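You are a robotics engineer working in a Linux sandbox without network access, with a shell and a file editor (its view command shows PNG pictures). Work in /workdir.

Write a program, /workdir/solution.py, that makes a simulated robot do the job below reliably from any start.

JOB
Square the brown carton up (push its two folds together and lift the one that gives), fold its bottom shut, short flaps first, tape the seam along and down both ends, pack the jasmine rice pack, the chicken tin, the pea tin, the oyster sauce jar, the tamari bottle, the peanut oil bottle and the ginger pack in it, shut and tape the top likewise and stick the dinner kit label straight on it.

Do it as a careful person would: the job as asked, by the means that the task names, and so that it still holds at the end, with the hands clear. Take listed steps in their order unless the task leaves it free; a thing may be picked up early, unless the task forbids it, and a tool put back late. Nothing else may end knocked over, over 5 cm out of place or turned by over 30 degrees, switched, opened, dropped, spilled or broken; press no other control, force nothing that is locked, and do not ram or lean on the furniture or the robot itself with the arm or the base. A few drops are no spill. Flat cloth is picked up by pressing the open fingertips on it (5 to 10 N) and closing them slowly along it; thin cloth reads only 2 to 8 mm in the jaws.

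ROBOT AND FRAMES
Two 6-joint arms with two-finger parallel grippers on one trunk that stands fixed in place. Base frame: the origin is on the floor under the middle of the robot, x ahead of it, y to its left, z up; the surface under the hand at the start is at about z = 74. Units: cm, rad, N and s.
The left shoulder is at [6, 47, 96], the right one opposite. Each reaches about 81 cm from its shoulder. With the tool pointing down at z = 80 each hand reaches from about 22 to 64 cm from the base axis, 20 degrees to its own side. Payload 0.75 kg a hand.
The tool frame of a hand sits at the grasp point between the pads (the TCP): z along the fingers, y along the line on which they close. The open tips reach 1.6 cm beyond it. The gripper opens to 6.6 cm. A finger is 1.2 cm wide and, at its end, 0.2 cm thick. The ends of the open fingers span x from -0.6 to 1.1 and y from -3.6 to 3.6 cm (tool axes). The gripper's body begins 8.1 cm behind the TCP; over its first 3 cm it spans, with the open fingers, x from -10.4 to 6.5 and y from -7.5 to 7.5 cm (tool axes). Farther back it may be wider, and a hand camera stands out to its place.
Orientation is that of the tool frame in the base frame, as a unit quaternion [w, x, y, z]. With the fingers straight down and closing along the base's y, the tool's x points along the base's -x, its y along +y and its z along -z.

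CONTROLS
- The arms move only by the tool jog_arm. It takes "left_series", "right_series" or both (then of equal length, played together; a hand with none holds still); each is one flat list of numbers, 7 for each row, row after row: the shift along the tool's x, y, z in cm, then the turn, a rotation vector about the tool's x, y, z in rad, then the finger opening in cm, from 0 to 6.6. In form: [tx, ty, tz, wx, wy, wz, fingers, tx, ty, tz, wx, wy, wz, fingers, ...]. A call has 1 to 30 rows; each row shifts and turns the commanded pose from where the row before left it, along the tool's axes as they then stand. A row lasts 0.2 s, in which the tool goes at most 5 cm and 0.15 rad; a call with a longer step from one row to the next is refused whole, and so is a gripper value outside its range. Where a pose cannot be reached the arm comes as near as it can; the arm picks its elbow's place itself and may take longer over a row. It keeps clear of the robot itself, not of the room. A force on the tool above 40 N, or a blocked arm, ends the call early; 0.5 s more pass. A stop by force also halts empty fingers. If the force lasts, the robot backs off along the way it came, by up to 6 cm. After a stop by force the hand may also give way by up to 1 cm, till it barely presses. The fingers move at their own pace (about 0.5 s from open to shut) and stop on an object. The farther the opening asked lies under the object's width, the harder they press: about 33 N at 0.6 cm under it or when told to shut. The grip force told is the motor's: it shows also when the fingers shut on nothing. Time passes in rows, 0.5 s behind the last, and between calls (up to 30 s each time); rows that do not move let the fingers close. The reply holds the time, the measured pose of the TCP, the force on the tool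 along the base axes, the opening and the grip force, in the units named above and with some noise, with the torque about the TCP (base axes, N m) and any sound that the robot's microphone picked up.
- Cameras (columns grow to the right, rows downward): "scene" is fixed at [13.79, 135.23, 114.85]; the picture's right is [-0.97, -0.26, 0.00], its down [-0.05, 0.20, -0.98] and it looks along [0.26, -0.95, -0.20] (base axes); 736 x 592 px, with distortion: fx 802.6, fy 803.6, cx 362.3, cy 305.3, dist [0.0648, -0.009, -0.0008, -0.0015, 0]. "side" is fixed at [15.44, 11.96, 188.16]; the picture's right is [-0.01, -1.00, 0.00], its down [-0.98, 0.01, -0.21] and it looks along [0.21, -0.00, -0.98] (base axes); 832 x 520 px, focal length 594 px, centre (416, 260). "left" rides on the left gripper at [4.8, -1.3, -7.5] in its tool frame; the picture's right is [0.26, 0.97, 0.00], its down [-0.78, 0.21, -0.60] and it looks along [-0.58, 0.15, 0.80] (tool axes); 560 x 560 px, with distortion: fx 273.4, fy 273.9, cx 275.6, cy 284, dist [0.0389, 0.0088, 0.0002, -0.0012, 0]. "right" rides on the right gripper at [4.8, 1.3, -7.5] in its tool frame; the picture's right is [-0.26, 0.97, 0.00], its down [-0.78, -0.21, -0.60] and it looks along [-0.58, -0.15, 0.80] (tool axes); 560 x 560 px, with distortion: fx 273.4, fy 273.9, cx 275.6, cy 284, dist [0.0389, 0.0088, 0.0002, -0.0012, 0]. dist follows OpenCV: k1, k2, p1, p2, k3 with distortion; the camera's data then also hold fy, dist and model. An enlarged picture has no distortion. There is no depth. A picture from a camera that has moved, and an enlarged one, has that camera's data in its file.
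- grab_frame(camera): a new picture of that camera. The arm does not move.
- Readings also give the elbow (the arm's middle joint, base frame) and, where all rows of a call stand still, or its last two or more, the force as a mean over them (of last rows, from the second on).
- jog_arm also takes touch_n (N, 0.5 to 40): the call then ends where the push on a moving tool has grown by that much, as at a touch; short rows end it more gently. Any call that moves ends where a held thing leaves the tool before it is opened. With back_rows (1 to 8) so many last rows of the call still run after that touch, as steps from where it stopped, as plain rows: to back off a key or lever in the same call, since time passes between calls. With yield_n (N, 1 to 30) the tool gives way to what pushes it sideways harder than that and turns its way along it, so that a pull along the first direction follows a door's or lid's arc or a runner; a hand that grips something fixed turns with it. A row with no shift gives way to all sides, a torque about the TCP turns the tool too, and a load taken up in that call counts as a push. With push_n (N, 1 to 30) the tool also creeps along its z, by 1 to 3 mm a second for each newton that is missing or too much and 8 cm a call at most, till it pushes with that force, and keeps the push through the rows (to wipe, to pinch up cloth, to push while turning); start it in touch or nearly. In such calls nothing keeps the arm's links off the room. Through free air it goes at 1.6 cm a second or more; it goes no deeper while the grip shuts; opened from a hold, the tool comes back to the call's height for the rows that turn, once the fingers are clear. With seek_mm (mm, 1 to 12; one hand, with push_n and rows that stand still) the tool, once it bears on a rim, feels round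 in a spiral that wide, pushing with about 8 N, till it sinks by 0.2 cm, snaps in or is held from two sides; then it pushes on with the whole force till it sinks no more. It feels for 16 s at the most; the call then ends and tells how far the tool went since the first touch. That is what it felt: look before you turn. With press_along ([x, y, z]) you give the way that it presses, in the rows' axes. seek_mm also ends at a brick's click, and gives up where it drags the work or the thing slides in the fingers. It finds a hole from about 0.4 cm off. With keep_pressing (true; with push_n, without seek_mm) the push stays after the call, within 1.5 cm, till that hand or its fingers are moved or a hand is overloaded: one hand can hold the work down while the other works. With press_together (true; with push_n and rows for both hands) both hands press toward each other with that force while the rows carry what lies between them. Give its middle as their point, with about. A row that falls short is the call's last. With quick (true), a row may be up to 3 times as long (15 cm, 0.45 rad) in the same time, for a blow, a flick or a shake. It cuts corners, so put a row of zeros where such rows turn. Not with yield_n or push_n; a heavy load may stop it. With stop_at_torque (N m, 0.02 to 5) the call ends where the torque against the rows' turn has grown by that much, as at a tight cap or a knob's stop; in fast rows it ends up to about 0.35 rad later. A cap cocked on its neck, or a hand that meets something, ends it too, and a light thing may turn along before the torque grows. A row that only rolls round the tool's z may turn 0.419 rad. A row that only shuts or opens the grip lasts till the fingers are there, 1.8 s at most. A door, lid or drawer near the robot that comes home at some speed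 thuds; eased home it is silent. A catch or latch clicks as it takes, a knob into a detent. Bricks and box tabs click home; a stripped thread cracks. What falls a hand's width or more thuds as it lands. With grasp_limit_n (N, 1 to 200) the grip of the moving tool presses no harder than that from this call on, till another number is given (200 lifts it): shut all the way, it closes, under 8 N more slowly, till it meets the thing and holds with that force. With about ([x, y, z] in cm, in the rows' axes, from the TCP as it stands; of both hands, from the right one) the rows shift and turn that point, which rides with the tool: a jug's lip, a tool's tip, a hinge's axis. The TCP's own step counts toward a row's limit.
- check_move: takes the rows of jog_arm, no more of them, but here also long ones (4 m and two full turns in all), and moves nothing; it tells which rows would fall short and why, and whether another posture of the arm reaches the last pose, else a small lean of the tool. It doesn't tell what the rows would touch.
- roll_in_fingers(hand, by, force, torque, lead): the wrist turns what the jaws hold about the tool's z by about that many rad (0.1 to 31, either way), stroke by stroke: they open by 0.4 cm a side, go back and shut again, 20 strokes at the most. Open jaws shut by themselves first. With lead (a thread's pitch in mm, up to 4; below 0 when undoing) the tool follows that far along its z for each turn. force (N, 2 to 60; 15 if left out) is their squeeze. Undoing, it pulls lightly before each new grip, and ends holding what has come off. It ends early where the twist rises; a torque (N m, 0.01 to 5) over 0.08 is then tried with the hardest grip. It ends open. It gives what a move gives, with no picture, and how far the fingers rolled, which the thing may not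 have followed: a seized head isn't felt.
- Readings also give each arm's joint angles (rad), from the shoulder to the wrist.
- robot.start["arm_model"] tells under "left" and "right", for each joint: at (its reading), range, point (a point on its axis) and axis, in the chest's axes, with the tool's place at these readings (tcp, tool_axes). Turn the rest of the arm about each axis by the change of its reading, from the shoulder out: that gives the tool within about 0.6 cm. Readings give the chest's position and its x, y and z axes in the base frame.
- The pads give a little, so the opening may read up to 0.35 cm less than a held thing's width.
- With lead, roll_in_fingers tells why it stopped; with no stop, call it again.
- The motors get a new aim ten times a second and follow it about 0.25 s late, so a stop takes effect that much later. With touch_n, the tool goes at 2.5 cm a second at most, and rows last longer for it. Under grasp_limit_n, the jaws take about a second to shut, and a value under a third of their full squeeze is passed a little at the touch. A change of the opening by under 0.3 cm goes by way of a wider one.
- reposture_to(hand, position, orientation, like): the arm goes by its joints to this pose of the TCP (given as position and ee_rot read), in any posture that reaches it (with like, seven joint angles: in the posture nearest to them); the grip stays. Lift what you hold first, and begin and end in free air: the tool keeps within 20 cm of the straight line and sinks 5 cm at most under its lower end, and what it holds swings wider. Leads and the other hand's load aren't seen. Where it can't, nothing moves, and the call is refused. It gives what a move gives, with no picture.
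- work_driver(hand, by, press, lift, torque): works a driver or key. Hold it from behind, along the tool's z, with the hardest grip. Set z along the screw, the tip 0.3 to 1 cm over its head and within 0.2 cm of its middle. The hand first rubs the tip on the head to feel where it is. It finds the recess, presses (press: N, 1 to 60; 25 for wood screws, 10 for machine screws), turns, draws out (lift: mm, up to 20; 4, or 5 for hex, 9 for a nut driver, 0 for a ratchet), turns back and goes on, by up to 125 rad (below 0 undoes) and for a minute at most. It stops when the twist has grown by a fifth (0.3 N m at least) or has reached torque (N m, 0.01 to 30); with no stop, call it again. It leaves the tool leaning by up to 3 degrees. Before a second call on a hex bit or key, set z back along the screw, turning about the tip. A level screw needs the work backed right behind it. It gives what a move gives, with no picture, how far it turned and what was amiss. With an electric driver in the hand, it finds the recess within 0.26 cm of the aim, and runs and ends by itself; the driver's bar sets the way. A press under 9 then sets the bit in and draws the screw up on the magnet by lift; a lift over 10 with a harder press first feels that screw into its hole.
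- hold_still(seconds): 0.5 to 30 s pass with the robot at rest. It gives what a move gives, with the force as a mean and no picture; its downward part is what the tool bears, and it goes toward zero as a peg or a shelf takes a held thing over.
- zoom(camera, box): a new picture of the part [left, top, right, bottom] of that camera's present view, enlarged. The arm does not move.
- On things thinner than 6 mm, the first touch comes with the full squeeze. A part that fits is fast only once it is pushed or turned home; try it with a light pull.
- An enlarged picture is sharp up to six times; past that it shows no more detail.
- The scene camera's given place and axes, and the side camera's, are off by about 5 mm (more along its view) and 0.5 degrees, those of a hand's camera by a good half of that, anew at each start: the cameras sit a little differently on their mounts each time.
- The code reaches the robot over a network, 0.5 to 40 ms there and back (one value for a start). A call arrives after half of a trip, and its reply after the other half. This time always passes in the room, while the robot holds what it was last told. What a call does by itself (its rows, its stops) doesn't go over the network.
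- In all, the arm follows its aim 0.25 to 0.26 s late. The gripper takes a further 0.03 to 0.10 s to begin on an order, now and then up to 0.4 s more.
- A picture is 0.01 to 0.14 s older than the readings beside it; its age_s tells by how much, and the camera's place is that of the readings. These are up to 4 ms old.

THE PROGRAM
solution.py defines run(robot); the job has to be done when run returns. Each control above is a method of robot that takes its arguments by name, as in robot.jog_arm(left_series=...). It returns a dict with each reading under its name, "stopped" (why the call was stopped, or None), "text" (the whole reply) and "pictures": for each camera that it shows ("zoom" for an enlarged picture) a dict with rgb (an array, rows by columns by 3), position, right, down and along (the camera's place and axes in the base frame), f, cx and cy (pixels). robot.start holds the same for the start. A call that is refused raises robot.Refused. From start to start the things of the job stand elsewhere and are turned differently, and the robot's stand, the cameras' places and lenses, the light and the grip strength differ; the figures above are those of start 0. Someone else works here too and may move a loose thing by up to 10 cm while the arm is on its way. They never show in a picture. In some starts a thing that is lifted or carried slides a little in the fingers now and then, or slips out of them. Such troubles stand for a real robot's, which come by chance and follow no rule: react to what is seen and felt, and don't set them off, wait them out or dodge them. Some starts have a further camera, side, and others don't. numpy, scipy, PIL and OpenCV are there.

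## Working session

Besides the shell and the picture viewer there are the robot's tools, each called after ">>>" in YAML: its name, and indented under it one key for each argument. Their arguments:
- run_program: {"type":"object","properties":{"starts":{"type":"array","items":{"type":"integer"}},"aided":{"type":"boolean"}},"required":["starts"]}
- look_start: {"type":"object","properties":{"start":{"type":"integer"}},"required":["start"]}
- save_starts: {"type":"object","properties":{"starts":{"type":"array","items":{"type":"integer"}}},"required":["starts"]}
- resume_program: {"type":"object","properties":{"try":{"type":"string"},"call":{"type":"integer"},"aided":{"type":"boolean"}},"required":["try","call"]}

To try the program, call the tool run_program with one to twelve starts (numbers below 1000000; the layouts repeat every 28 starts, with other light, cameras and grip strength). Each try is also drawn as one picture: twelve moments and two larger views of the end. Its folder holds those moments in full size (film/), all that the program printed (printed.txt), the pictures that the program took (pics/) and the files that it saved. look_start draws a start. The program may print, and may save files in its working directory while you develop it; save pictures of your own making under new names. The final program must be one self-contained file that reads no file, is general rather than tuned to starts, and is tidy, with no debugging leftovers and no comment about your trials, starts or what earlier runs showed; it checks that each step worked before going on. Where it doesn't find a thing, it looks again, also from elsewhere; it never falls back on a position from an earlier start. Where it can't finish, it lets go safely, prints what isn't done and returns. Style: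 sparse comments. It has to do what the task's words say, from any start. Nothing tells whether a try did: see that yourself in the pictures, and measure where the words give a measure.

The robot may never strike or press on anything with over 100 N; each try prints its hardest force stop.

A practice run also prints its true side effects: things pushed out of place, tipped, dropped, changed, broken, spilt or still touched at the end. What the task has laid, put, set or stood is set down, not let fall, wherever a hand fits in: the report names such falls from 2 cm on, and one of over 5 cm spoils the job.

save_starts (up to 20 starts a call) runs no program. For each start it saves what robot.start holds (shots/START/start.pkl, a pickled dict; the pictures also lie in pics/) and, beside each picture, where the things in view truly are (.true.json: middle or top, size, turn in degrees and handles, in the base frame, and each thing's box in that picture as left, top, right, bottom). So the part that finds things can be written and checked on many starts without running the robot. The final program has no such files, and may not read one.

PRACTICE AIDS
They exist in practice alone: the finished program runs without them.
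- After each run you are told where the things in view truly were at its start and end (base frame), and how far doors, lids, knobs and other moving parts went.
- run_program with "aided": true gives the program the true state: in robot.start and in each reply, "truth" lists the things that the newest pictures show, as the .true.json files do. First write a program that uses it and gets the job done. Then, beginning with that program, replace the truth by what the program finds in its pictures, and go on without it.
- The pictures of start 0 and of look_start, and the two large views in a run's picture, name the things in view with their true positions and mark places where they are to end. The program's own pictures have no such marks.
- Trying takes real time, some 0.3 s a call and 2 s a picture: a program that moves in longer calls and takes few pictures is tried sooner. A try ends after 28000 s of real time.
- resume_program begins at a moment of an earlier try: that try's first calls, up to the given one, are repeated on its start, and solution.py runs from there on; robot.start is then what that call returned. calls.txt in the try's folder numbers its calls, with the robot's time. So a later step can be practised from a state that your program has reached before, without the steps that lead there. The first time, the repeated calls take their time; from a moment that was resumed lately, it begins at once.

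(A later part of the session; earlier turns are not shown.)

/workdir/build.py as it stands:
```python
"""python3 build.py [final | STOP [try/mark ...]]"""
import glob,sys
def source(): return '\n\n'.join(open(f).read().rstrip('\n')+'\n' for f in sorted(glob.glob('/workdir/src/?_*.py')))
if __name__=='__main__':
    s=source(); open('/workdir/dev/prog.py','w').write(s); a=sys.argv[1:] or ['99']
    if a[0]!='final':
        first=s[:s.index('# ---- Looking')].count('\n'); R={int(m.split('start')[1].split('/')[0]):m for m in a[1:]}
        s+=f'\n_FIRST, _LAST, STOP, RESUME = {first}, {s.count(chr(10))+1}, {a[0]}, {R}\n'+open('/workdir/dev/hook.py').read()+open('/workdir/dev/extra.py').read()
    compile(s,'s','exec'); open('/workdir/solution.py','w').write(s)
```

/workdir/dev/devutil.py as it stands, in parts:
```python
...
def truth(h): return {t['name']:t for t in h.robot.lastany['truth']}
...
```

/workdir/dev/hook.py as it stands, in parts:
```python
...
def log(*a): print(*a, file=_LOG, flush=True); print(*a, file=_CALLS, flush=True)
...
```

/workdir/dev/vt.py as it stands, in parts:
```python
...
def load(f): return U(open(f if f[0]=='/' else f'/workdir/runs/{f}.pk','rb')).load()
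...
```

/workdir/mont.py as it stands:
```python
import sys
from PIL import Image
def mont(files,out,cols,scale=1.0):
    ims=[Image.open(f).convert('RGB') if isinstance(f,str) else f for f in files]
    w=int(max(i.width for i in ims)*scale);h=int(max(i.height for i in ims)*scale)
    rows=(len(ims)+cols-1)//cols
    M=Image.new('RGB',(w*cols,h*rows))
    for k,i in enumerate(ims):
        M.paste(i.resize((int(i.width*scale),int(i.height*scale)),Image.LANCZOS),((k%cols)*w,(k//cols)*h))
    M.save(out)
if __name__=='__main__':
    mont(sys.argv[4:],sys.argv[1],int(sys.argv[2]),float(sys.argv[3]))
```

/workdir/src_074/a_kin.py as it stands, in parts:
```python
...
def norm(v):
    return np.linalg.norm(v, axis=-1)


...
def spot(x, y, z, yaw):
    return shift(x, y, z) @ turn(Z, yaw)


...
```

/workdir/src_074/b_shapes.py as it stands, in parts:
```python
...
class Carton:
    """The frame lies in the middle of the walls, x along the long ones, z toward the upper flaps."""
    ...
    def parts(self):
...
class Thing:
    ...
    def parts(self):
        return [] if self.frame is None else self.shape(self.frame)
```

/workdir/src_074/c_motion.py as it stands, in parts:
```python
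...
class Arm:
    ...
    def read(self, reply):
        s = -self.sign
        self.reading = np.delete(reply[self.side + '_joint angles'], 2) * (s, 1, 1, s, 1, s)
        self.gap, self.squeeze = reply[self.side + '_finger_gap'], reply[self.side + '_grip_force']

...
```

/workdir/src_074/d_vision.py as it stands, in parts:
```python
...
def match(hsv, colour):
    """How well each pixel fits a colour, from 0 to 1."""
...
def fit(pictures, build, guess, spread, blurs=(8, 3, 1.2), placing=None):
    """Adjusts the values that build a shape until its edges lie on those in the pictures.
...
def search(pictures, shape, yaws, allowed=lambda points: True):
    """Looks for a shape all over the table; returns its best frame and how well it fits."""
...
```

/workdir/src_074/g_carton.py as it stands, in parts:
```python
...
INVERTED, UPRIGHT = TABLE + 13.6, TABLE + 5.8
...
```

```bash
cd /workdir; for s in 1 19 25 27; do grep -B5 "RETRY.*slipped" runs/074_start$s/moves.txt | sed -E 's/ S=.*//; s/ \[\(.*//' | cut -c1-150; done
```

```text
456 782.4 pack:1226 pick:1138 | l (30.1,35.2,86.2) e(0.1,0.1,-0.0) F[1, -2, 5] g6.61
  sight 458 q0.77 moved 0.1 tama(-0.2,-0.1)
459 784.7 pack:1226 pick:1142 | l (29.8,35.2,83.3) e(-0.1,0.0,0.0) F[2, -1, 3] g4.18
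460 785.6 pack:1226 pick:1143 | l (29.9,35.2,83.2) e(-0.1,-0.0,-0.0) F[-1, 0, 6] g2.21
461 786.8 pack:1226 pick:1146 | l (30.2,35.1,88.6) e(0.3,-0.1,0.3) F[-1, 1, -7] g0.0
  RETRY 461 something slipped out of the fingers
364 642.0 pack:1226 pick:1138 | l (37.9,45.3,82.1) e(-0.6,-0.3,-0.5) F[2, 0, 3] g6.59  C(43.3,5.9,79.7) y-33 t90
  sight 366 q0.54 moved 0.1 chic(-0.4,0.1)
367 644.3 pack:1226 pick:1142 | l (39.6,45.3,81.2) e(1.1,-0.2,1.6) F[1, -4, 26] g6.59  C(43.3,5.9,79.7) y-33 t90
368 649.8 pack:1226 pick:1143 | l (39.9,45.2,81.5) e(1.4,-0.3,1.9) F[2, -1, 37] g4.96  C(43.3,5.9,79.7) y-33 t90
369 650.9 pack:1226 pick:1146 | l (38.7,45.4,84.6) e(0.2,-0.1,-0.0) F[-1, 0, -6] g0.0  C(43.3,5.9,79.7) y-33 t90
  RETRY 369 something slipped out of the fingers
449 785.3 pack:1226 pick:1142 | l (52.7,35.2,83.6) e(0.1,0.0,0.3) F[1, 0, 3] g4.16  C(44.1,6.0,79.7) y-33 t90
450 786.2 pack:1226 pick:1143 | l (52.7,35.2,83.6) e(0.1,0.0,0.2) F[1, -1, 8] g2.17  C(44.1,6.0,79.7) y-33 t90
451 787.3 pack:1226 pick:1146 | l (52.8,35.2,88.2) e(0.3,0.0,-0.2) F[1, 1, -7] g2.17 ft=-66 C(44.1,6.0,79.7) y-33 t90
   !! 452 stopped in row 8 (left hand): the held thing left the tool; the commanded pose is now the measured one
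452 789.4 pack:1226 place:1152 | l (46.5,18.6,103.1) e(0.0,0.0,0.0) F[11, -6, 1] g0.0
  RETRY 452 something slipped out of the fingers
  sight 407 q0.66 moved 0.0 oyst(-0.6,0.0)
408 732.8 pack:1226 pick:1142 | l (25.3,33.6,80.1) e(-0.1,-0.1,-0.1) F[2, -2, 4] g5.99
409 734.2 pack:1226 pick:1143 | l (25.3,33.6,80.0) e(-0.1,-0.1,-0.3) F[1, 1, 10] g4.43
   !! 410 stopped in row 3 (left hand): the held thing left the tool; the commanded pose is now the measured one
410 736.3 pack:1226 pick:1146 | l (25.6,33.5,85.4) e(0.0,0.0,0.0) F[-1, 0, -1] g0.01
  RETRY 410 something slipped out of the fingers
--
462 813.5 pack:1226 pick:1138 | l (27.7,27.0,84.8) e(-0.2,0.2,-0.3) F[1, -2, 4] g6.59
  sight 464 q0.61 moved 0.1 pean(-0.3,0.1)
465 815.9 pack:1226 pick:1142 | l (27.9,26.9,82.1) e(-0.1,0.2,0.0) F[0, -3, 4] g4.2
466 816.9 pack:1226 pick:1143 | l (28.0,26.9,82.1) e(0.0,0.2,-0.0) F[0, -2, 6] g2.21
467 818.0 pack:1226 pick:1146 | l (28.0,26.7,87.1) e(0.1,0.0,-0.0) F[-1, 0, -6] g0.0
  RETRY 467 something slipped out of the fingers
--
485 839.4 pack:1226 pick:1142 | l (28.0,26.5,82.0) e(-0.2,0.1,-0.1) F[2, -1, 4] g4.19
486 840.4 pack:1226 pick:1143 | l (28.1,26.5,82.0) e(-0.1,0.1,-0.1) F[1, 1, 11] g2.2
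487 841.5 pack:1226 pick:1146 | l (28.3,26.4,87.1) e(0.1,0.0,0.0) F[-1, 0, -8] g2.21
   !! 488 stopped in row 8 (left hand): the held thing left the tool; the commanded pose is now the measured one
488 843.5 pack:1226 place:1152 | l (34.2,14.7,101.3) e(0.0,0.0,0.0) F[5, -6, 1] g0.0
  RETRY 488 something slipped out of the fingers
```

```bash
cd /workdir; awk '/^40[0-9] /{p=1} /^52[5-9] /{p=0} p' runs/074_start27/moves.txt | grep -v "look:" | sed -E 's/ S=.*//; s/ \[\(.*//; s/ C\(.*//; s/^([0-9]+) [0-9.]+ /\1 /' | cut -c1-130; cat runs/074_start27/printed.txt | tail; ls runs/074_start27 | grep -v -E "^(p0|v_|m[0-9])"
```

```text
402 pack:1226 pick:1136 | l (25.6,34.9,88.9) e(-0.1,-0.3,-0.1) F[7, -3, 0] g6.61
  sight 404 q0.79 moved 0.4 oyst(-0.6,0.0)
405 pack:1226 pick:1138 | l (25.2,33.6,83.0) e(-0.3,-0.1,-0.3) F[2, -1, 4] g6.61
  sight 407 q0.66 moved 0.0 oyst(-0.6,0.0)
408 pack:1226 pick:1142 | l (25.3,33.6,80.1) e(-0.1,-0.1,-0.1) F[2, -2, 4] g5.99
409 pack:1226 pick:1143 | l (25.3,33.6,80.0) e(-0.1,-0.1,-0.3) F[1, 1, 10] g4.43
   !! 410 stopped in row 3 (left hand): the held thing left the tool; the commanded pose is now the measured one
410 pack:1226 pick:1146 | l (25.6,33.5,85.4) e(0.0,0.0,0.0) F[-1, 0, -1] g0.01
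  RETRY 410 something slipped out of the fingers
412 let_go:1854 | l (33.9,42.1,107.6) e(0.1,0.1,0.0) F[1, -1, -5] g6.59 bt=-68
  measure 421 sup 0.92/137 at(38.7,-0.6) y-33 S88 [-66, -67, -72, -69] err(-0.3,0.5,0.1)1 |
422 pack:1226 pick:1136 | l (24.3,33.5,89.0) e(-0.1,0.0,-0.0) F[5, -6, -1] g6.59
  sight 424 q0.75 moved 0.2 oyst(-0.6,0.2)
425 pack:1226 pick:1138 | l (25.9,34.3,83.0) e(-0.4,0.2,-0.3) F[1, -2, 4] g6.59
  sight 427 q0.57 moved 0.1 oyst(-0.6,0.2)
428 pack:1226 pick:1142 | l (26.3,34.0,80.1) e(0.0,0.1,-0.2) F[1, -1, 3] g6.01
429 pack:1226 pick:1143 | l (26.3,34.1,80.1) e(-0.0,0.1,-0.2) F[0, 0, 10] g4.38
430 pack:1226 pick:1146 | l (26.3,34.0,85.3) e(-0.0,-0.0,0.0) F[0, 1, -8] g4.18
432 pack:1226 place:1152 | l (39.5,-1.9,93.9) e(-0.2,0.1,0.1) F[0, -4, 2] g4.18
433 pack:1226 place:1153 | l (39.7,-2.0,91.9) e(0.0,-0.1,0.1) F[2, -3, 3] g4.18
434 pack:1226 place:1155 | l (40.7,-3.1,86.5) e(1.0,-1.1,5.6) F[-2, 0, 35] g4.26
435 pack:1226 place:1157 | l (39.7,-1.8,80.8) e(-0.0,0.2,-0.1) F[1, -2, 3] g5.19
436 pack:1226 place:1158 | l (39.6,-1.8,93.1) e(-0.1,0.2,-0.8) F[0, 1, -5] g5.19
  placed 436 (39.7,-2.0) oyst(3.1,-0.3) TILT89
# m15 call 437 t 780 real 2880 pack the oyster sauce jar
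  measure 440 sup 0.90/206 at(38.7,-0.6) y-34 S88 [-66, -66, -75, -70] err(-0.2,0.4,0.1)0 |
441 pack:1226 pick:1136 | l (32.1,33.9,92.1) e(-0.1,0.0,-0.1) F[6, -3, 0] g6.59
  sight 443 q0.85 moved 0.1 tama(-0.5,0.2)
444 pack:1226 pick:1138 | l (33.0,33.8,85.9) e(-0.1,0.4,-0.3) F[0, -1, 4] g6.59
  sight 446 q0.77 moved 0.1 tama(-0.6,0.3)
447 pack:1226 pick:1142 | l (33.1,33.6,83.2) e(0.0,0.1,0.0) F[1, -1, 3] g4.19
448 pack:1226 pick:1143 | l (33.1,33.6,83.2) e(0.1,0.1,-0.0) F[1, -1, 8] g2.24
449 pack:1226 pick:1146 | l (33.2,33.6,88.3) e(0.1,0.1,0.1) F[-1, 0, -7] g2.24
450 pack:1226 place:1152 | l (34.7,6.4,96.7) e(-0.2,-0.1,-0.1) F[-6, 11, -4] g2.23
451 pack:1226 place:1153 | l (34.8,6.3,94.7) e(-0.1,-0.2,-0.2) F[2, -2, 3] g2.23
452 pack:1226 place:1155 | l (34.8,6.5,84.0) e(-0.1,0.0,0.1) F[3, -3, 2] g2.23
453 pack:1226 place:1157 | l (34.7,6.5,83.8) e(-0.2,0.1,-0.2) F[0, -3, 3] g3.15
454 pack:1226 place:1158 | l (34.7,6.5,96.4) e(-0.2,0.0,-0.6) F[-1, 1, -5] g3.15
  placed 454 (34.8,6.6) tama(-0.2,0.4)
# m16 call 455 t 804 real 2937 pack the tamari bottle
  measure 458 sup 0.92/148 at(38.7,-0.5) y-33 S88 [-66, -67, -72, -69] err(-0.2,0.5,0.1)1 |
459 pack:1226 pick:1136 | l (24.8,27.0,90.4) e(-0.1,0.1,-0.1) F[5, -7, 0] g6.59
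  sight 461 q0.72 moved 0.1 pean(-0.3,0.2)
462 pack:1226 pick:1138 | l (27.7,27.0,84.8) e(-0.2,0.2,-0.3) F[1, -2, 4] g6.59
  sight 464 q0.61 moved 0.1 pean(-0.3,0.1)
465 pack:1226 pick:1142 | l (27.9,26.9,82.1) e(-0.1,0.2,0.0) F[0, -3, 4] g4.2
466 pack:1226 pick:1143 | l (28.0,26.9,82.1) e(0.0,0.2,-0.0) F[0, -2, 6] g2.21
467 pack:1226 pick:1146 | l (28.0,26.7,87.1) e(0.1,0.0,-0.0) F[-1, 0, -6] g0.0
  RETRY 467 something slipped out of the fingers
469 let_go:1854 | l (33.8,41.8,107.6) e(-0.1,-0.2,-0.0) F[0, -2, -5] g6.61 bt=-68
  measure 478 sup 0.93/198 at(38.7,-0.5) y-33 S88 [-66, -67, -74, -69] err(-0.2,0.6,0.1)1 |
479 pack:1226 pick:1136 | l (27.5,29.6,90.2) e(-0.1,0.1,-0.3) F[0, -1, 4] g6.61
  sight 481 q0.77 moved 0.3 pean(-0.5,0.0)
482 pack:1226 pick:1138 | l (27.9,26.4,84.9) e(-0.2,0.0,-0.2) F[3, 0, 5] g6.61
  sight 484 q0.64 moved 0.1 pean(-0.4,-0.0)
485 pack:1226 pick:1142 | l (28.0,26.5,82.0) e(-0.2,0.1,-0.1) F[2, -1, 4] g4.19
486 pack:1226 pick:1143 | l (28.1,26.5,82.0) e(-0.1,0.1,-0.1) F[1, 1, 11] g2.2
487 pack:1226 pick:1146 | l (28.3,26.4,87.1) e(0.1,0.0,0.0) F[-1, 0, -8] g2.21
   !! 488 stopped in row 8 (left hand): the held thing left the tool; the commanded pose is now the measured one
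488 pack:1226 place:1152 | l (34.2,14.7,101.3) e(0.0,0.0,0.0) F[5, -6, 1] g0.0
  RETRY 488 something slipped out of the fingers
490 let_go:1854 | l (33.2,42.6,107.5) e(-0.7,0.6,-0.1) F[6, -2, 2] g6.6 bt=-68
497 gather:1865 stand_again:1217 <genexpr>:1217 set_aside:1194 pick:1136 | l (27.0,37.1,85.1) e(-0.5,0.6,0.1) F[8, -2, -3] g6.6 lt
  sight 499 q0.60 moved 0.5 pean(-0.7,0.4) TILT90
500 gather:1865 stand_again:1217 <genexpr>:1217 set_aside:1194 pick:1138 | l (26.4,35.0,79.3) e(-0.5,0.6,-0.2) F[3, 1, 3] g6.6
  sight 502 q0.58 moved 0.3 pean(-0.5,0.3) TILT90
503 gather:1865 stand_again:1217 <genexpr>:1217 set_aside:1194 pick:1142 | l (26.6,34.6,76.4) e(-0.5,0.3,-0.1) F[0, 0, 4] g4.18
504 gather:1865 stand_again:1217 <genexpr>:1217 set_aside:1194 pick:1143 | l (26.6,34.7,76.3) e(-0.5,0.3,-0.1) F[0, -1, 4] g2.16
505 gather:1865 stand_again:1217 <genexpr>:1217 set_aside:1194 pick:1146 | l (26.6,34.6,81.6) e(-0.5,0.2,0.1) F[-2, 0, -7] g2.16
506 gather:1865 stand_again:1217 <genexpr>:1217 set_aside:1194 place:1152 | l (25.1,41.0,86.8) e(-0.5,0.4,0.1) F[-4, 5, 2] g2.16 
507 gather:1865 stand_again:1217 <genexpr>:1217 set_aside:1194 place:1153 | l (25.0,40.9,84.9) e(-0.6,0.4,0.1) F[-4, 4, 3] g2.16 
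508 gather:1865 stand_again:1217 <genexpr>:1217 set_aside:1194 place:1155 | l (25.5,40.7,82.2) e(-0.2,0.2,0.3) F[-4, 4, 14] g2.16 
509 gather:1865 stand_again:1217 <genexpr>:1217 set_aside:1194 place:1157 | l (25.5,40.6,81.7) e(-0.1,0.1,-0.2) F[-3, 4, 5] g3.05 
510 gather:1865 stand_again:1217 <genexpr>:1217 set_aside:1194 place:1158 | l (25.0,40.9,87.0) e(-0.6,0.4,0.1) F[4, -5, -6] g3.05 
  placed 510 (25.5,41.2) pean(-0.7,0.3)
  measure 514 sup 0.92/150 at(38.7,-0.6) y-33 S88 [-66, -68, -72, -68] err(-0.2,0.4,0.1)1 |
515 pack:1226 pick:1136 | l (25.8,44.5,91.2) e(-0.5,0.5,0.1) F[7, 1, -1] g6.57 
  sight 517 q0.70 moved 0.1 pean(-0.6,0.3)
518 pack:1226 pick:1138 | l (25.1,41.9,85.5) e(-0.5,0.6,-0.2) F[1, 0, 4] g6.57 
  sight 520 q0.52 moved 0.0 pean(-0.6,0.3)
521 pack:1226 pick:1142 | l (25.4,41.4,82.7) e(-0.2,0.1,-0.1) F[2, 1, 5] g4.15 
522 pack:1226 pick:1143 | l (25.4,41.3,82.7) e(-0.2,0.1,-0.1) F[2, 1, 8] g2.16 
523 pack:1226 pick:1146 | l (25.5,41.5,87.9) e(-0.2,0.2,0.2) F[0, -1, -7] g2.16 
524 pack:1226 place:1152 | l (34.9,-3.6,96.3) e(-0.3,0.6,0.6) F[-8, 12, -4] g2.16
something slipped out of the fingers
something slipped out of the fingers
something slipped out of the fingers
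calls.txt
film
film.png
log.txt
moves.txt
pics
printed.txt
solution.py
```

```bash
cd /workdir; grep -h "pick:1142" runs/074*/moves.txt | sed -E 's/.*e\(([^)]*)\) F\[([^]]*)\] g([0-9.]+).*/\1 \3/' | awk -F'[, ]' '$3>0.7' ; echo; grep -B9 "RETRY 372" runs/074_start10/moves.txt | sed -E 's/ S=.*//; s/ \[\(.*//; s/ C\(.*//' | cut -c1-130;  grep -B9 "RETRY 369" runs/074_start19/moves.txt | sed -E 's/ S=.*//; s/ \[\(.*//; s/ C\(.*//' | cut -c1-130; python3 mont.py v/a.jpg 4 0.75 runs/074_start27/v_0407_oyst.jpg runs/074_start19/v_0366_chic.jpg $(ls runs/074_start10/v_03[67]*_pea.jpg | sed -n 2p) $(ls runs/074_start27/v_05*_carton.jpg | sed -n 3p)
```

```text
0.6,-0.2,0.8 6.64
1.1,-0.2,1.6 6.59

# m13 call 361 t 643 real 2568 pack the chicken tin
362 645.6 pack:1222 measure:1072 look:971 | l (25.5,10.3,118.3) e(-0.2,-0.3,-0.1) F[5, -10, 8] g6.59
  measure 364 sup 0.88/207 at(38.5,-0.2) y-33 S88 [-70, -72, -72, -71] err(0.1,0.1,0.1)0 |
365 650.2 pack:1226 pick:1136 | l (36.0,43.2,88.9) e(-0.2,0.1,-0.0) F[7, -4, -2] g6.59 
  sight 367 q0.70 moved 0.2 pea (-0.2,0.2)
368 652.4 pack:1226 pick:1138 | l (38.9,45.8,83.9) e(-0.4,0.3,-0.2) F[2, -2, 4] g6.59 
  sight 370 q0.66 moved 0.5 pea (0.1,0.5)
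371 654.7 pack:1226 pick:1142 | l (40.2,45.6,81.8) e(0.6,-0.2,0.8) F[1, 0, 10] g6.64 
372 655.6 pack:1226 pick:1143 | l (40.1,45.9,81.6) e(0.5,0.1,0.6) F[-2, 0, 17] g6.5 
  RETRY 372 the fingers missed the pea tin
358 633.9 pack:1222 measure:1072 look:971 | l (25.3,10.0,117.8) e(-0.2,-0.1,-0.6) F[4, -9, 6] g6.59
  measure 360 sup 0.87/201 at(38.4,-0.7) y-32 S88 [-69, -69, -73, -72] err(-0.3,0.2,0.1)1 |
361 639.6 pack:1226 pick:1136 | l (38.1,49.3,87.1) e(-0.4,-0.2,-0.5) F[1, 1, 4] g6.59 
  sight 363 q0.56 moved 0.2 chic(-0.4,0.1)
364 642.0 pack:1226 pick:1138 | l (37.9,45.3,82.1) e(-0.6,-0.3,-0.5) F[2, 0, 3] g6.59 
  sight 366 q0.54 moved 0.1 chic(-0.4,0.1)
367 644.3 pack:1226 pick:1142 | l (39.6,45.3,81.2) e(1.1,-0.2,1.6) F[1, -4, 26] g6.59 
368 649.8 pack:1226 pick:1143 | l (39.9,45.2,81.5) e(1.4,-0.3,1.9) F[2, -1, 37] g4.96 
369 650.9 pack:1226 pick:1146 | l (38.7,45.4,84.6) e(0.2,-0.1,-0.0) F[-1, 0, -6] g0.0 
  RETRY 369 something slipped out of the fingers
```

View /workdir/v/a.jpg

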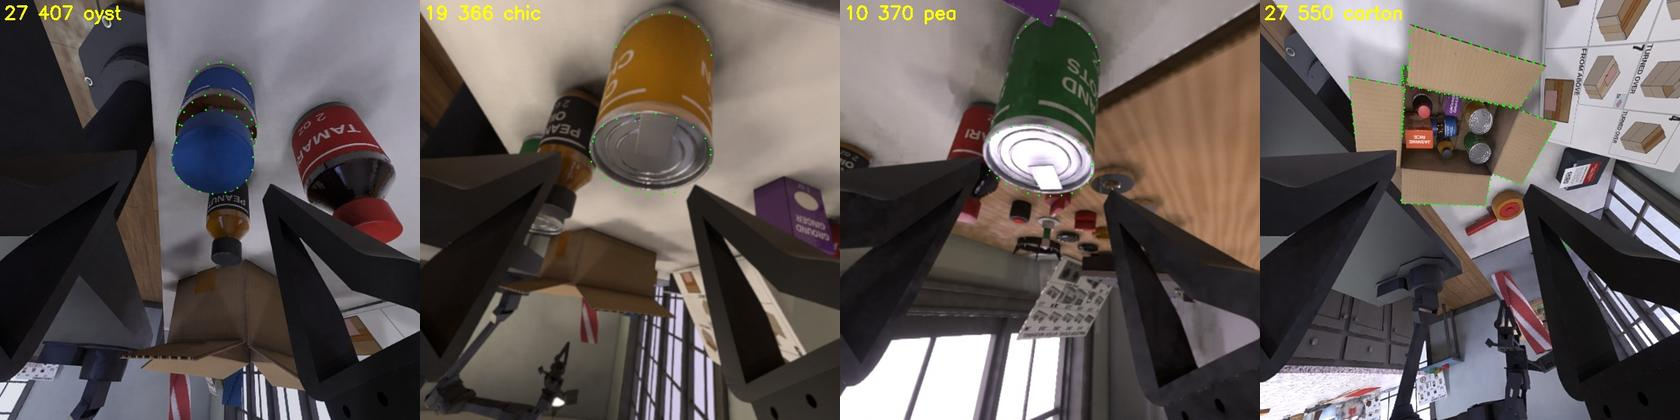

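```bash
cd /workdir; for f in runs/0[5-7]*/moves.txt; do grep -B1 -E "(RETRY|FAIL).*slipped" $f | grep -v -E "RETRY|FAIL|^--" | sed -E "s/ S=.*//; s/ C\(.*//; s/ e\(.*//; s|^|${f:5:12} |"; done | cut -c1-150; ls -d runs/0[67]* | wc -l; echo; grep -h -A3 "oyst(" runs/07[234]*/moves.txt | grep -E "pick:" | sed -E 's/.*\| . \([^,]*,[^,]*,([^)]*)\).* g([0-9.]+).*/\1:\2/' | grep -v ":[56]\." | tr '\n' ' '; sed -n 195,215p src/b_shapes.py
```

```text
064_start0/m 126 180.1 make_room:1235 make_handy:1144 set_aside:1134 pick:1086 | l (53.9,32.7,86.6)
064_start20/ 99 151.2 make_room:1235 make_handy:1144 set_aside:1134 place:1092 | l (57.2,13.2,99.3)
064_start3/m 169 230.4 make_room:1235 make_handy:1144 set_aside:1134 place:1092 | l (39.3,12.9,90.1)
064_start5/m 113 168.7 make_room:1235 make_handy:1144 set_aside:1134 place:1092 | l (33.7,21.8,85.7)
064_start9/m 140 193.8 make_room:1235 make_handy:1144 set_aside:1134 place:1092 | l (54.8,35.8,87.2)
072_start16/ 366 659.0 pack:1195 place:1121 | l (43.2,15.4,102.2)
072_start3/m 99 144.5 make_room:1282 make_handy:1173 set_aside:1163 place:1121 | l (40.1,25.6,95.0)
072_start9/m 100 152.1 make_room:1282 make_handy:1173 set_aside:1163 place:1121 | l (38.7,13.7,86.9)
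074_start1/m 461 786.8 pack:1226 pick:1146 | l (30.2,35.1,88.6)
074_start19/ 369 650.9 pack:1226 pick:1146 | l (38.7,45.4,84.6)
074_start25/ 452 789.4 pack:1226 place:1152 | l (46.5,18.6,103.1)
074_start27/ 410 736.3 pack:1226 pick:1146 | l (25.6,33.5,85.4)
074_start27/ 467 818.0 pack:1226 pick:1146 | l (28.0,26.7,87.1)
074_start27/ 488 843.5 pack:1226 place:1152 | l (34.2,14.7,101.3)
65

80.2:4.24 84.5:4.24 80.1:4.35 84.6:4.23 80.1:4.21 85.3:4.03 80.0:4.31 84.3:4.08 80.2:4.02 85.0:4.02 80.3:4.05 85.0:4.05 80.6:3.96 85.5:3.96 80.1:4.17 85.4:4.17 80.3:4.07 85.5:4.08 80.2:4.01 85.1:2.91 80.1:4.12 84.7:4.12 80.2:4.03 84.8:4.07 80.1:4.14 84.8:4.14 80.2:4.3 85.1:4.3 80.4:4.21 85.2:4.21 80.6:4.11 85.8:4.11 80.5:4.01 85.2:4.01 80.3:4.15 85.1:4.15 80.2:4.08 85.3:4.08 80.1:4.24 85.4:4.09 80.4:4.1 84.7:4.11 80.7:4.07 85.7:4.07 80.2:4.34 85.3:3.97 80.3:4.05 85.1:4.05 80.4:4.05 85.5:4.05 80.2:4.24 85.1:4.24 80.3:4.08 84.9:4.11 80.1:4.37 84.9:4.34 80.2:4.27 85.2:4.27 80.3:4.39 85.3:4.39 80.0:4.04 84.4:4.04 80.4:4.0 85.2:4.04 80.1:4.38 85.2:4.21 79.9:4.49 84.7:4.49 80.1:4.19 85.1:4.19 80.6:4.03 85.2:4.03 80.4:3.96 84.6:3.96 80.3:4.25 84.3:4.25 80.6:3.97 85.8:3.96 80.1:4.46 85.1:4.46 80.0:4.43 80.1:4.38 85.3:4.18 class Thing:
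    """Something loose, with its frame under its foot."""

    def __init__(self, name):
        self.name, self.frame, self.lost = name, None, False
        parts = self.shape(np.eye(4))
        self.height, self.head = parts[-1].frame[2, 3] + parts[-1].half[2], 2 * parts[-1].half[:2]
        self.round = all(part.curved for part in parts)
        self.yaws = [0] if self.round else range(0, 180, 30) if len(parts) == 1 else range(0, 360, 15)
        self.fallen_yaws = range(-110, 70 if len(parts) < 3 else 250, 20)
        self.sides = [shift(self.height / 2, 0, parts[0].half[k]) @ turn(Y, -90) @ turn(Z, 90 * k) for k in range(2 - self.round)]

    @property
    def fallen(self):
        return self.frame is not None and self.frame[2, 2] < 0.5

    def shape(self, frame):
        return SHAPES[self.name](frame)

    def parts(self):
        return [] if self.frame is None else self.shape(self.frame)
```

```bash
cd /workdir; cat > dev/fl.py <<'E'
from vt import *
import re
def score(p,c,k,a):
    def b(v):
        u=c.upper.copy(); u[k]=v[0]; return Carton(c.frame,c.corner,u,c.lower).parts()
    v,s,n=fit([p],b,[a],[8],(8,4,2)); return round((s-0.5)*n), round(v[0])
for run in sorted(glob.glob('/workdir/runs/074_*')):
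    for l in open(run+'/log.txt'):
        m=re.match(r'  measure (\d+) sup \S+ at\((.*),(.*)\) y(\S+) S(\d+) (\[.*\]) err',l)
        if not m: continue
        u=eval(m[6])
        if u[0]<70: continue
        p=load(f'{run}/p{int(m[1]):04d}.pk')
        if 'shares' in p.where: continue
        top=p.truth['brown carton']['centre'][2]<83
        c=Carton(spot(float(m[2]),float(m[3]),UPRIGHT if top else INVERTED,float(m[4])),float(m[5]),u,90*top)
        v,_,_=fit([p],lambda v:Carton(c.frame@spot(*v[:2],0,v[2]),c.corner,u,c.lower).parts(),[0,0,0],[1,1,2],(3,1.5)); c.frame=c.frame@spot(*v[:2],0,v[2])
        o=[]
        for k in range(4):
            if u[k]>70:
                base=score(p,c,k,u[k])[0]; o.append([score(p,c,k,a)[0]-base for a in ((-69,30) if top else (35,50))])
        print(run[-8:],m[1],p.where.split(':')[0][:5],o,flush=True)
E
cd dev; time python3 fl.py
```

```text
4_start1 240 shut_ [[-23, -12], [-19, -13]]
4_start1 254 tape [[4, 4], [-3, -3], [-4, -5], [-6, -4]]
4_start1 549 tape [[1, -4], [-23, -13], [3, 1], [-56, -17]]
_start10 210 shut_ [[-23, -12], [-20, -14]]
_start10 224 tape [[-1, 0], [-4, -4], [-6, -5], [1, -3]]
_start10 504 tape [[-1, -1], [-18, -18], [-3, -8], [-10, -11]]
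_start11 183 shut_ [[-17, -12], [-19, -15]]
_start11 200 tape [[-19, -13], [-6, 12], [-3, -7], [-4, 20]]
_start12 245 shut_ [[12, 13], [-19, -18]]
_start13 257 shut_ [[-25, -13], [-19, -13]]
_start13 271 tape [[-3, -3], [-4, -6], [-1, -5], [-9, -6]]
_start13 524 tape [[1, -5], [-25, -13], [9, 3], [-51, -16]]
_start13 613 tape [[-8, -12], [-29, -27], [-1, -8], [-30, 2]]
_start13 691 tape [[-9, -7], [-28, -25], [-1, -8], [-33, 4]]
_start14 216 shut_ [[-24, -12], [-16, -11]]
_start14 230 tape [[-19, -22], [-20, -19], [-4, 0], [-2, -2]]
_start14 321 tape [[-11, -14], [-21, -8], [-5, -1], [-9, -9]]
_start15 225 shut_ [[-25, -13], [-17, -12]]
_start15 239 tape [[-20, -23], [-15, -14], [0, -3], [-2, -4]]
_start17 241 shut_ [[-18, -12], [-17, -13]]
_start17 255 tape [[-15, -18], [-20, -19], [-1, -1], [-4, -3]]
_start17 508 tape [[2, 0], [-19, -19], [-3, -7], [-9, -10]]
_start19 225 shut_ [[-23, -11], [-19, -15]]
_start19 239 tape [[3, 2], [0, 0], [-3, -6], [-8, -8]]
_start19 513 tape [[-1, -1], [-17, -17], [2, -3], [-15, -11]]
_start19 592 tape [[-18, -17], [-24, -23], [1, -5], [-22, -2]]
_start19 670 tape [[-18, -18], [-25, -24], [2, -5], [-23, -2]]
_start24 225 shut_ [[-22, -13], [-17, -11]]
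_start24 239 tape [[-20, -23], [-20, -18], [-1, -8], [-5, -4]]
_start24 491 tape [[1, 0], [-16, -16], [-3, -7], [-12, -12]]
_start25 252 shut_ [[-14, -11], [-20, -15]]
_start25 266 tape [[-13, -18], [-27, -10], [-2, -1], [-7, -6]]
_start25 540 tape [[-1, -4], [-17, -18], [2, -2], [-14, -13]]
_start25 618 tape [[-25, -19], [-28, -27], [3, -5], [-21, -3]]
_start25 696 tape [[-26, -20], [-28, -26], [3, -5], [-19, -4]]
_start27 226 shut_ [[-19, -13], [-21, -13]]
_start27 240 tape [[4, 3], [-3, -3], [-6, -6], [-10, -7]]
_start27 573 tape [[-2, 0], [-17, -18], [-3, -5], [-17, -15]]
real	0m18.783s
user	0m18.712s
sys	0m0.130s
```

```bash
cd /workdir; python3 - <<'E'
import re,glob,numpy as np
np.set_printoptions(precision=1,suppress=True)
for f in sorted(glob.glob('runs/074*/moves.txt')):
    L=open(f).read().split('\n'); o=[]
    for i,l in enumerate(L):
        if l.startswith('  gun'):
            j=i-1
            while 'T(' not in L[j]: j-=1
            g=lambda s:[np.array(eval(x)) for x in re.search(r'R(\(.*?\))T(\(.*?\))',s).groups()]
            (r0,t0),(r1,t1)=g(L[j]),g(l)
            if '1698' in L[j]: o.append(f'{t0-r0}>{t1-r1}')
    print(f[5:17],*o)
E
grep -h -E "travel|look:|reach" /dev/null; python3 - <<'E'
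import re,glob,numpy as np
v=[]
for f in sorted(glob.glob('/workdir/runs/074*/moves.txt')):
    if 'start11' in f: continue
    for l in open(f):
        if re.search(r'(look:971|pick:1136|take_flap:1370|approach:\d+|tour:\d+|shut_top:1566|fold_long:1557|straddle_seam:1446) \|',l):
            v.append(np.linalg.norm(eval(re.search(r' e(\(.*?\))',l)[1])))
print(len(v),np.quantile(v,[.5,.9,.99,1]))
E
grep -A4 "out of reach" runs/074_start*/moves.txt | grep -v start11 | cut -c1-200
```

```text
074_start1/m [-0.1  0.2 -0.4]>[0.4 0.3 0.1] [ 0.5  0.4 -0.4]>[ 0.1  0.1 -0.3]
074_start10/ [ 0.9  0.6 -0.3]>[1.  0.3 0. ] [-0.1 -0.1 -0.4]>[-0.1  0.  -0.1]
074_start11/
074_start12/
074_start13/ [-1.6  0.   0. ]>[-1.8  0.  -0.4] [-0.4  0.5 -0.4]>[-0.4  0.3 -0.5] [ 0.1  0.4 -0.3]>[-0.3  0.  -0.6] [ 0.3  0.5 -0.5]>[ 0.1  0.  -0.3]
074_start14/ [ 0.2  0.7 -0.4]>[ 0.5  0.2 -1.2]
074_start15/ [ 0.6  0.2 -0.5]>[ 0.6  0.3 -0.5]
074_start17/ [ 0.2  0.8 -0.3]>[0.  0.2 0. ] [-0.3  0.3 -0.1]>[-0.5  0.1  0.1]
074_start19/ [ 0.4  0.3 -0.1]>[0.6 0.3 0.2] [ 0.9  0.3 -0.2]>[ 0.5  0.  -0.2] [ 0.7  0.6 -0.3]>[ 0.3  0.2 -0.1] [0.4 0.1 0. ]>[0.8 0.4 0.2]
074_start24/ [ 0.4  0.3 -0.2]>[0.7 0.4 0.1] [ 0.3  0.6 -0.2]>[0.  0.1 0.3]
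074_start25/ [ 0.3  0.8 -0.4]>[0.  0.7 0.1] [ 0.5  0.5 -0.2]>[ 0.3  0.  -0.1] [ 0.8  0.5 -0.3]>[ 0.7  0.2 -0.2] [ 0.8  0.3 -0.6]>[ 0.4  0.4 -0.8]
074_start27/ [0.2 0.2 0. ]>[-0.3  0.1  0.4] [-0.1  0.2 -0.2]>[-0.3  0.2 -0.2]
752 [0.31622777 0.678233   1.19646421 1.77200451]
--
runs/074_start13/moves.txt:   -- 502 {'left hand out of reach, approached as far as the arm can': "row 23 (row 23: the arm can't take that pose from this posture; short by 1.2 cm and 0.07 rad)"}
runs/074_start13/moves.txt-502 875.5 shut_top:1566 | l (41.3,7.6,102.2) e(0.0,0.0,0.0) F[4, -4, -2] g0.0 S=92 bt=-67 ft=-68 lt=-72 rt=-65 C(42.9,6.4,79.7) y-34 t90
runs/074_start13/moves.txt-503 877.7 shut_top:1566 | l (21.3,12.9,90.3) e(-0.2,-0.0,0.7) F[5, -6, -2] g0.0 S=92 bt=-67 ft=-68 lb=90 lt=-72 C(42.9,6.4,79.7) y-34 t90
runs/074_start13/moves.txt-504 881.6 shut_top:1566 | r (54.8,-13.5,89.9) e(0.1,0.2,0.2) F[-11, -5, 1] g0.0 S=92 lb=90 lt=-72 rb=90 rt=-65 C(42.9,6.4,79.7) y-34 t90
runs/074_start13/moves.txt-505 885.4 shut_top:1567 | l (34.3,3.0,87.4) e(-0.1,-0.2,1.1) F[-8, 8, 1] g0.0 | r (42.3,-4.1,86.7) e(0.4,-0.1,0.4) F[4, -1, 6] g0.0 S=92 bt=-67 lt=-72 rt=86 C(42.8,6.5,79.7)
--
runs/074_start13/moves.txt:   -- 784 {'right hand out of reach, approached as far as the arm can': "row 6 (row 6: the arm can't take that pose from this posture; short by 1.7 cm and 0.087 rad)"}
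runs/074_start13/moves.txt-784 1379.1 label:1798 | r (57.3,-23.0,106.6) e(0.0,0.0,0.0) F[-3, -2, 2] g0.0 S=92 bt=90 ft=90 rt=90 C(42.5,6.8,79.7) y-34 t90
runs/074_start13/moves.txt-   branch 784 [ 1.4  0.6  1.1  2.2 -1.6  0.4] [0.4 0.1 1.8 0.7 0.  1.2]
runs/074_start13/moves.txt-785 1384.0 label:1798 | r (30.3,-0.4,100.7) e(0.1,0.0,-0.7) F[-2, -13, -2] g0.0 S=92 bt=90 ft=90 lt=-96 rt=90 C(42.5,6.8,79.7) y-34 t90
runs/074_start13/moves.txt-786 1385.0 label:1799 | r (32.9,-2.2,94.2) e(0.3,-0.2,-0.7) F[0, 2, 4] g0.0 S=92 bt=90 ft=90 lt=-96 rt=90 C(42.5,6.8,79.7) y-34 t90
--
runs/074_start19/moves.txt:   -- 397 {'left hand out of reach, approached as far as the arm can': "row 15 (row 15: the arm can't take that pose from this posture; short by 1.1 cm and 0.052 rad)"}
runs/074_start19/moves.txt-397 696.0 pack:1222 measure:1072 look:971 | l (58.0,-0.3,126.7) e(0.0,0.0,0.0) F[5, -6, -6] g6.59 S=92 bt=-71 ft=-68 rt=-67 C(43.3,5.9,79.7) y-33 t90
runs/074_start19/moves.txt-   branch 397 [-0.4  0.7  1.  -0.7  1.5  1.9] [-0.7  0.6  0.8 -1.6 -0.   1.7]
runs/074_start19/moves.txt-398 699.3 pack:1222 measure:1072 look:971 | l (49.0,16.2,98.7) e(0.1,0.6,1.4) F[0, -1, 2] g6.59 S=92 fb=90 ft=-68 lt=-71 rt=-67 C(43.3,5.9,79.7) y-33 t90
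runs/074_start19/moves.txt-  measure 400 sup 0.88/121 at(38.6,-0.5) y-33 S88 [-69, -68, -70, -72] err(-0.1,0.3,0.1)0 | S=92 fb=90 ft=-68 lt=-71 rt=-67
--
runs/074_start19/moves.txt:   -- 550 {'left hand out of reach, approached as far as the arm can': "row 8 (row 8: the arm can't take that pose from this posture; short by 1.2 cm and 0.07 rad)"}
runs/074_start19/moves.txt-550 937.5 tape:1743 run_gun:1706 | l (36.7,14.2,104.4) e(0.0,0.0,0.0) F[4, -2, -1] g6.57 S=92 bt=90 ft=90 lt=-58 rt=90 C(43.2,6.0,79.7) y-33 t90
runs/074_start19/moves.txt-552 947.9 tape:1743 run_gun:1706 | l (46.7,7.1,91.3) e(-0.3,-0.6,1.2) F[-8, 6, 2] g6.57 S=92 bt=90 fb=90 ft=90 rt=90 C(43.2,6.0,79.7) y-33 t90
runs/074_start19/moves.txt-553 949.8 tape:1743 run_gun:1707 | l (44.7,2.2,88.1) e(-0.3,-0.5,1.0) F[2, 0, 3] g6.57 S=92 bt=90 fb=90 ft=90 rt=90 C(43.2,6.0,79.7) y-33 t90
runs/074_start19/moves.txt-554 950.9 tape:1743 run_gun:1708 | l (44.5,2.4,87.1) e(-0.5,-0.3,0.0) F[3, -2, 17] g6.57 P10+0.9 S=92 bt=90 fb=90 ft=90 rt=90 C(43.2,6.0,79.7) y-33 t90
--
runs/074_start24/moves.txt:   -- 312 {'left hand out of reach, approached as far as the arm can': "row 21 (row 21: the arm can't take that pose from this posture; short by 1.1 cm and 0.052 rad)"}
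runs/074_start24/moves.txt-312 536.6 turn_over:1512 | l (43.2,-2.4,119.0) e(0.0,0.0,0.0) F[-5, 6, 3] g6.6 S=92 bb=90 fb=90 lb=92 rb=93 C(42.9,5.9,87.6) y150 t90
runs/074_start24/moves.txt-   branch 312 [-0.5  0.7  1.2  2.3 -1.4  1.9] [-0.9  0.2  1.5  1.4  0.   0.3]
runs/074_start24/moves.txt-313 542.9 turn_over:1512 | l (46.4,10.7,91.4) e(0.4,-0.1,-0.1) F[-13, 6, -1] g6.6 S=92 bb=90 fb=90 ft=2 lb=92 rb=93 C(42.9,5.9,87.6) y150 t90
runs/074_start24/moves.txt-315 552.7 turn_over:1512 | r (31.1,-13.6,91.1) e(-0.7,-0.1,-0.4) F[-1, -1, 1] g6.56  S=92 bb=90 fb=90 ft=2 lb=92 C(42.9,5.9,87.6) y150 t90
--
runs/074_start27/moves.txt:   -- 372 {'left hand out of reach, approached as far as the arm can': "row 15 (row 15: the arm can't take that pose from this posture; short by 2.3 cm and 0.122 rad)"}
runs/074_start27/moves.txt-372 666.4 pack:1226 place:1152 | l (55.1,33.6,117.1) e(0.0,0.0,0.0) F[-8, 3, -2] g5.27 S=92 bt=-68 ft=-67 C(43.7,5.6,79.7) y-34 t90
runs/074_start27/moves.txt-373 673.0 pack:1226 place:1152 | l (45.2,-1.9,93.9) e(-0.2,-0.4,0.8) F[0, -1, 1] g5.25 S=92 bb=90 bt=-68 fb=90 ft=-67 C(43.7,5.6,79.7) y-34 t90
runs/074_start27/moves.txt-374 673.9 pack:1226 place:1153 | l (45.1,-1.8,91.2) e(-0.2,-0.3,0.1) F[2, -4, 2] g5.25 S=92 bb=90 bt=-68 fb=90 ft=-67 C(43.7,5.6,79.7) y-34 t90
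runs/074_start27/moves.txt-375 676.2 pack:1226 place:1155 | l (45.2,-1.7,80.2) e(-0.1,-0.2,-0.0) F[2, -4, 1] g5.25 S=92 bb=90 bt=-68 fb=90 ft=-67 lb=90 C(43.7,5.6,79.7) y-34 t90
--
runs/074_start27/moves.txt:   -- 565 {'left hand out of reach, approached as far as the arm can': "row 26 (row 26: the arm can't take that pose from this posture; short by 1.0 cm and 0.052 rad)"}
runs/074_start27/moves.txt-565 982.2 shut_top:1578 hold_seam:1456 straddle_seam:1446 | l (41.2,0.8,107.9) e(0.0,0.0,0.0) F[4, -7, -2] g6.59 S=92 bt=90 ft=33 lt=90 rt=90 C(44.0,5.2,79.7) y-34 t90
runs/074_start27/moves.txt-566 985.2 shut_top:1578 hold_seam:1456 straddle_seam:1446 | l (34.0,5.2,96.4) e(-0.4,0.1,0.1) F[0, 1, 2] g6.59 S=92 bt=90 ft=33 lt=90 rt=90 C(44.0,5.2,79.7) y-34 t90
runs/074_start27/moves.txt-567 987.0 shut_top:1578 hold_seam:1456 straddle_seam:1447 | l (33.0,3.2,87.6) e(0.0,0.1,0.6) F[1, 3, 7] g6.6 S=92 bt=90 ft=86 lt=90 rt=90 C(44.0,5.2,79.7) y-34 t90
runs/074_start27/moves.txt-568 988.1 shut_top:1578 hold_seam:1456 straddle_seam:1448 | l (32.9,3.1,87.3) e(-0.1,0.1,0.2) F[4, -3, 17] g6.59 P9-0.6 S=92 bt=90 ft=90 lt=90 rt=90 C(44.0,5.2,79.7) y-34 t9
```

```bash
cd /workdir; grep -n -E "out of reach" runs/074_start11/calls.txt | head -3; sed -n 157,158p runs/074_start11/calls.txt | cut -c1-300; grep -n "def postures" -A32 src/a_kin.py; grep -n "def ease" -A4 src/a_kin.py; grep -n -E "^(LOW|HIGH|LIMITS|RANGE)" src/a_kin.py
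```

```text
157 247.2 s jog_arm
158 248.2 s jog_arm
147:def postures(side, T):
148-    """Both wrist postures for a tool pose; none when it is out of reach."""
149-    w = T[:3, 3] - T[:3, 2] * HAND - SHOULDER[side]
150-    d = norm(w)
151-    if not 12 < d < UPPER + FORE - 0.3:
152-        return []
153-    bend = np.arccos((d * d - UPPER ** 2 - FORE ** 2) / (2 * UPPER * FORE))
154-    q0 = np.arctan2(w[1], w[0])
155-    q1 = np.arccos(w[2] / d) - np.arctan2(FORE * np.sin(bend), UPPER + FORE * np.cos(bend)) - KINK
156-    q2 = bend + KINK
157-    W = (rot(Z * q0) @ rot(Y * (q1 + q2))).T @ T[:3, :3]
158-    q3, q4, q5 = np.arctan2(W[1, 2], W[0, 2]), np.arccos(np.clip(W[2, 2], -1, 1)), np.arctan2(W[2, 1], -W[2, 0])
159-    return [vec(q0, q1, q2, q3, q4, q5), vec(q0, q1, q2, wrap(q3 + np.pi), -q4, wrap(q5 + np.pi))]
160-
161-
162-def weight_torques(side, q):
163-    T, points, axes = chain(side, q)
164-    masses = ((0.8, 0.35 * points[1] + 0.65 * points[2], 2), (0.75, 0.4 * points[2] + 0.6 * points[3], 3),
165-              (1.0, points[3] + 9 * T[:3, 2], 6))
166-    torque = np.zeros(6)
167-    for mass, centre, n in masses:
168-        arm = centre - points[:n]
169-        torque[:n] += 0.0981 * mass * (arm[:, 0] * axes[:n, 1] - arm[:, 1] * axes[:n, 0])
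170-    return torque
171-
172-
173-def ease(q):
174-    return min((q - LOW).min(), (HIGH - q).min())
173:def ease(q):
174-    return min((q - LOW).min(), (HIGH - q).min())
121:LOW = vec(-3.05, -1.81, 0.45, -3.05, -1.83, -3.05)
122:HIGH = vec(3.05, 1.22, 2.8, 3.05, 2.19, 3.05)
```

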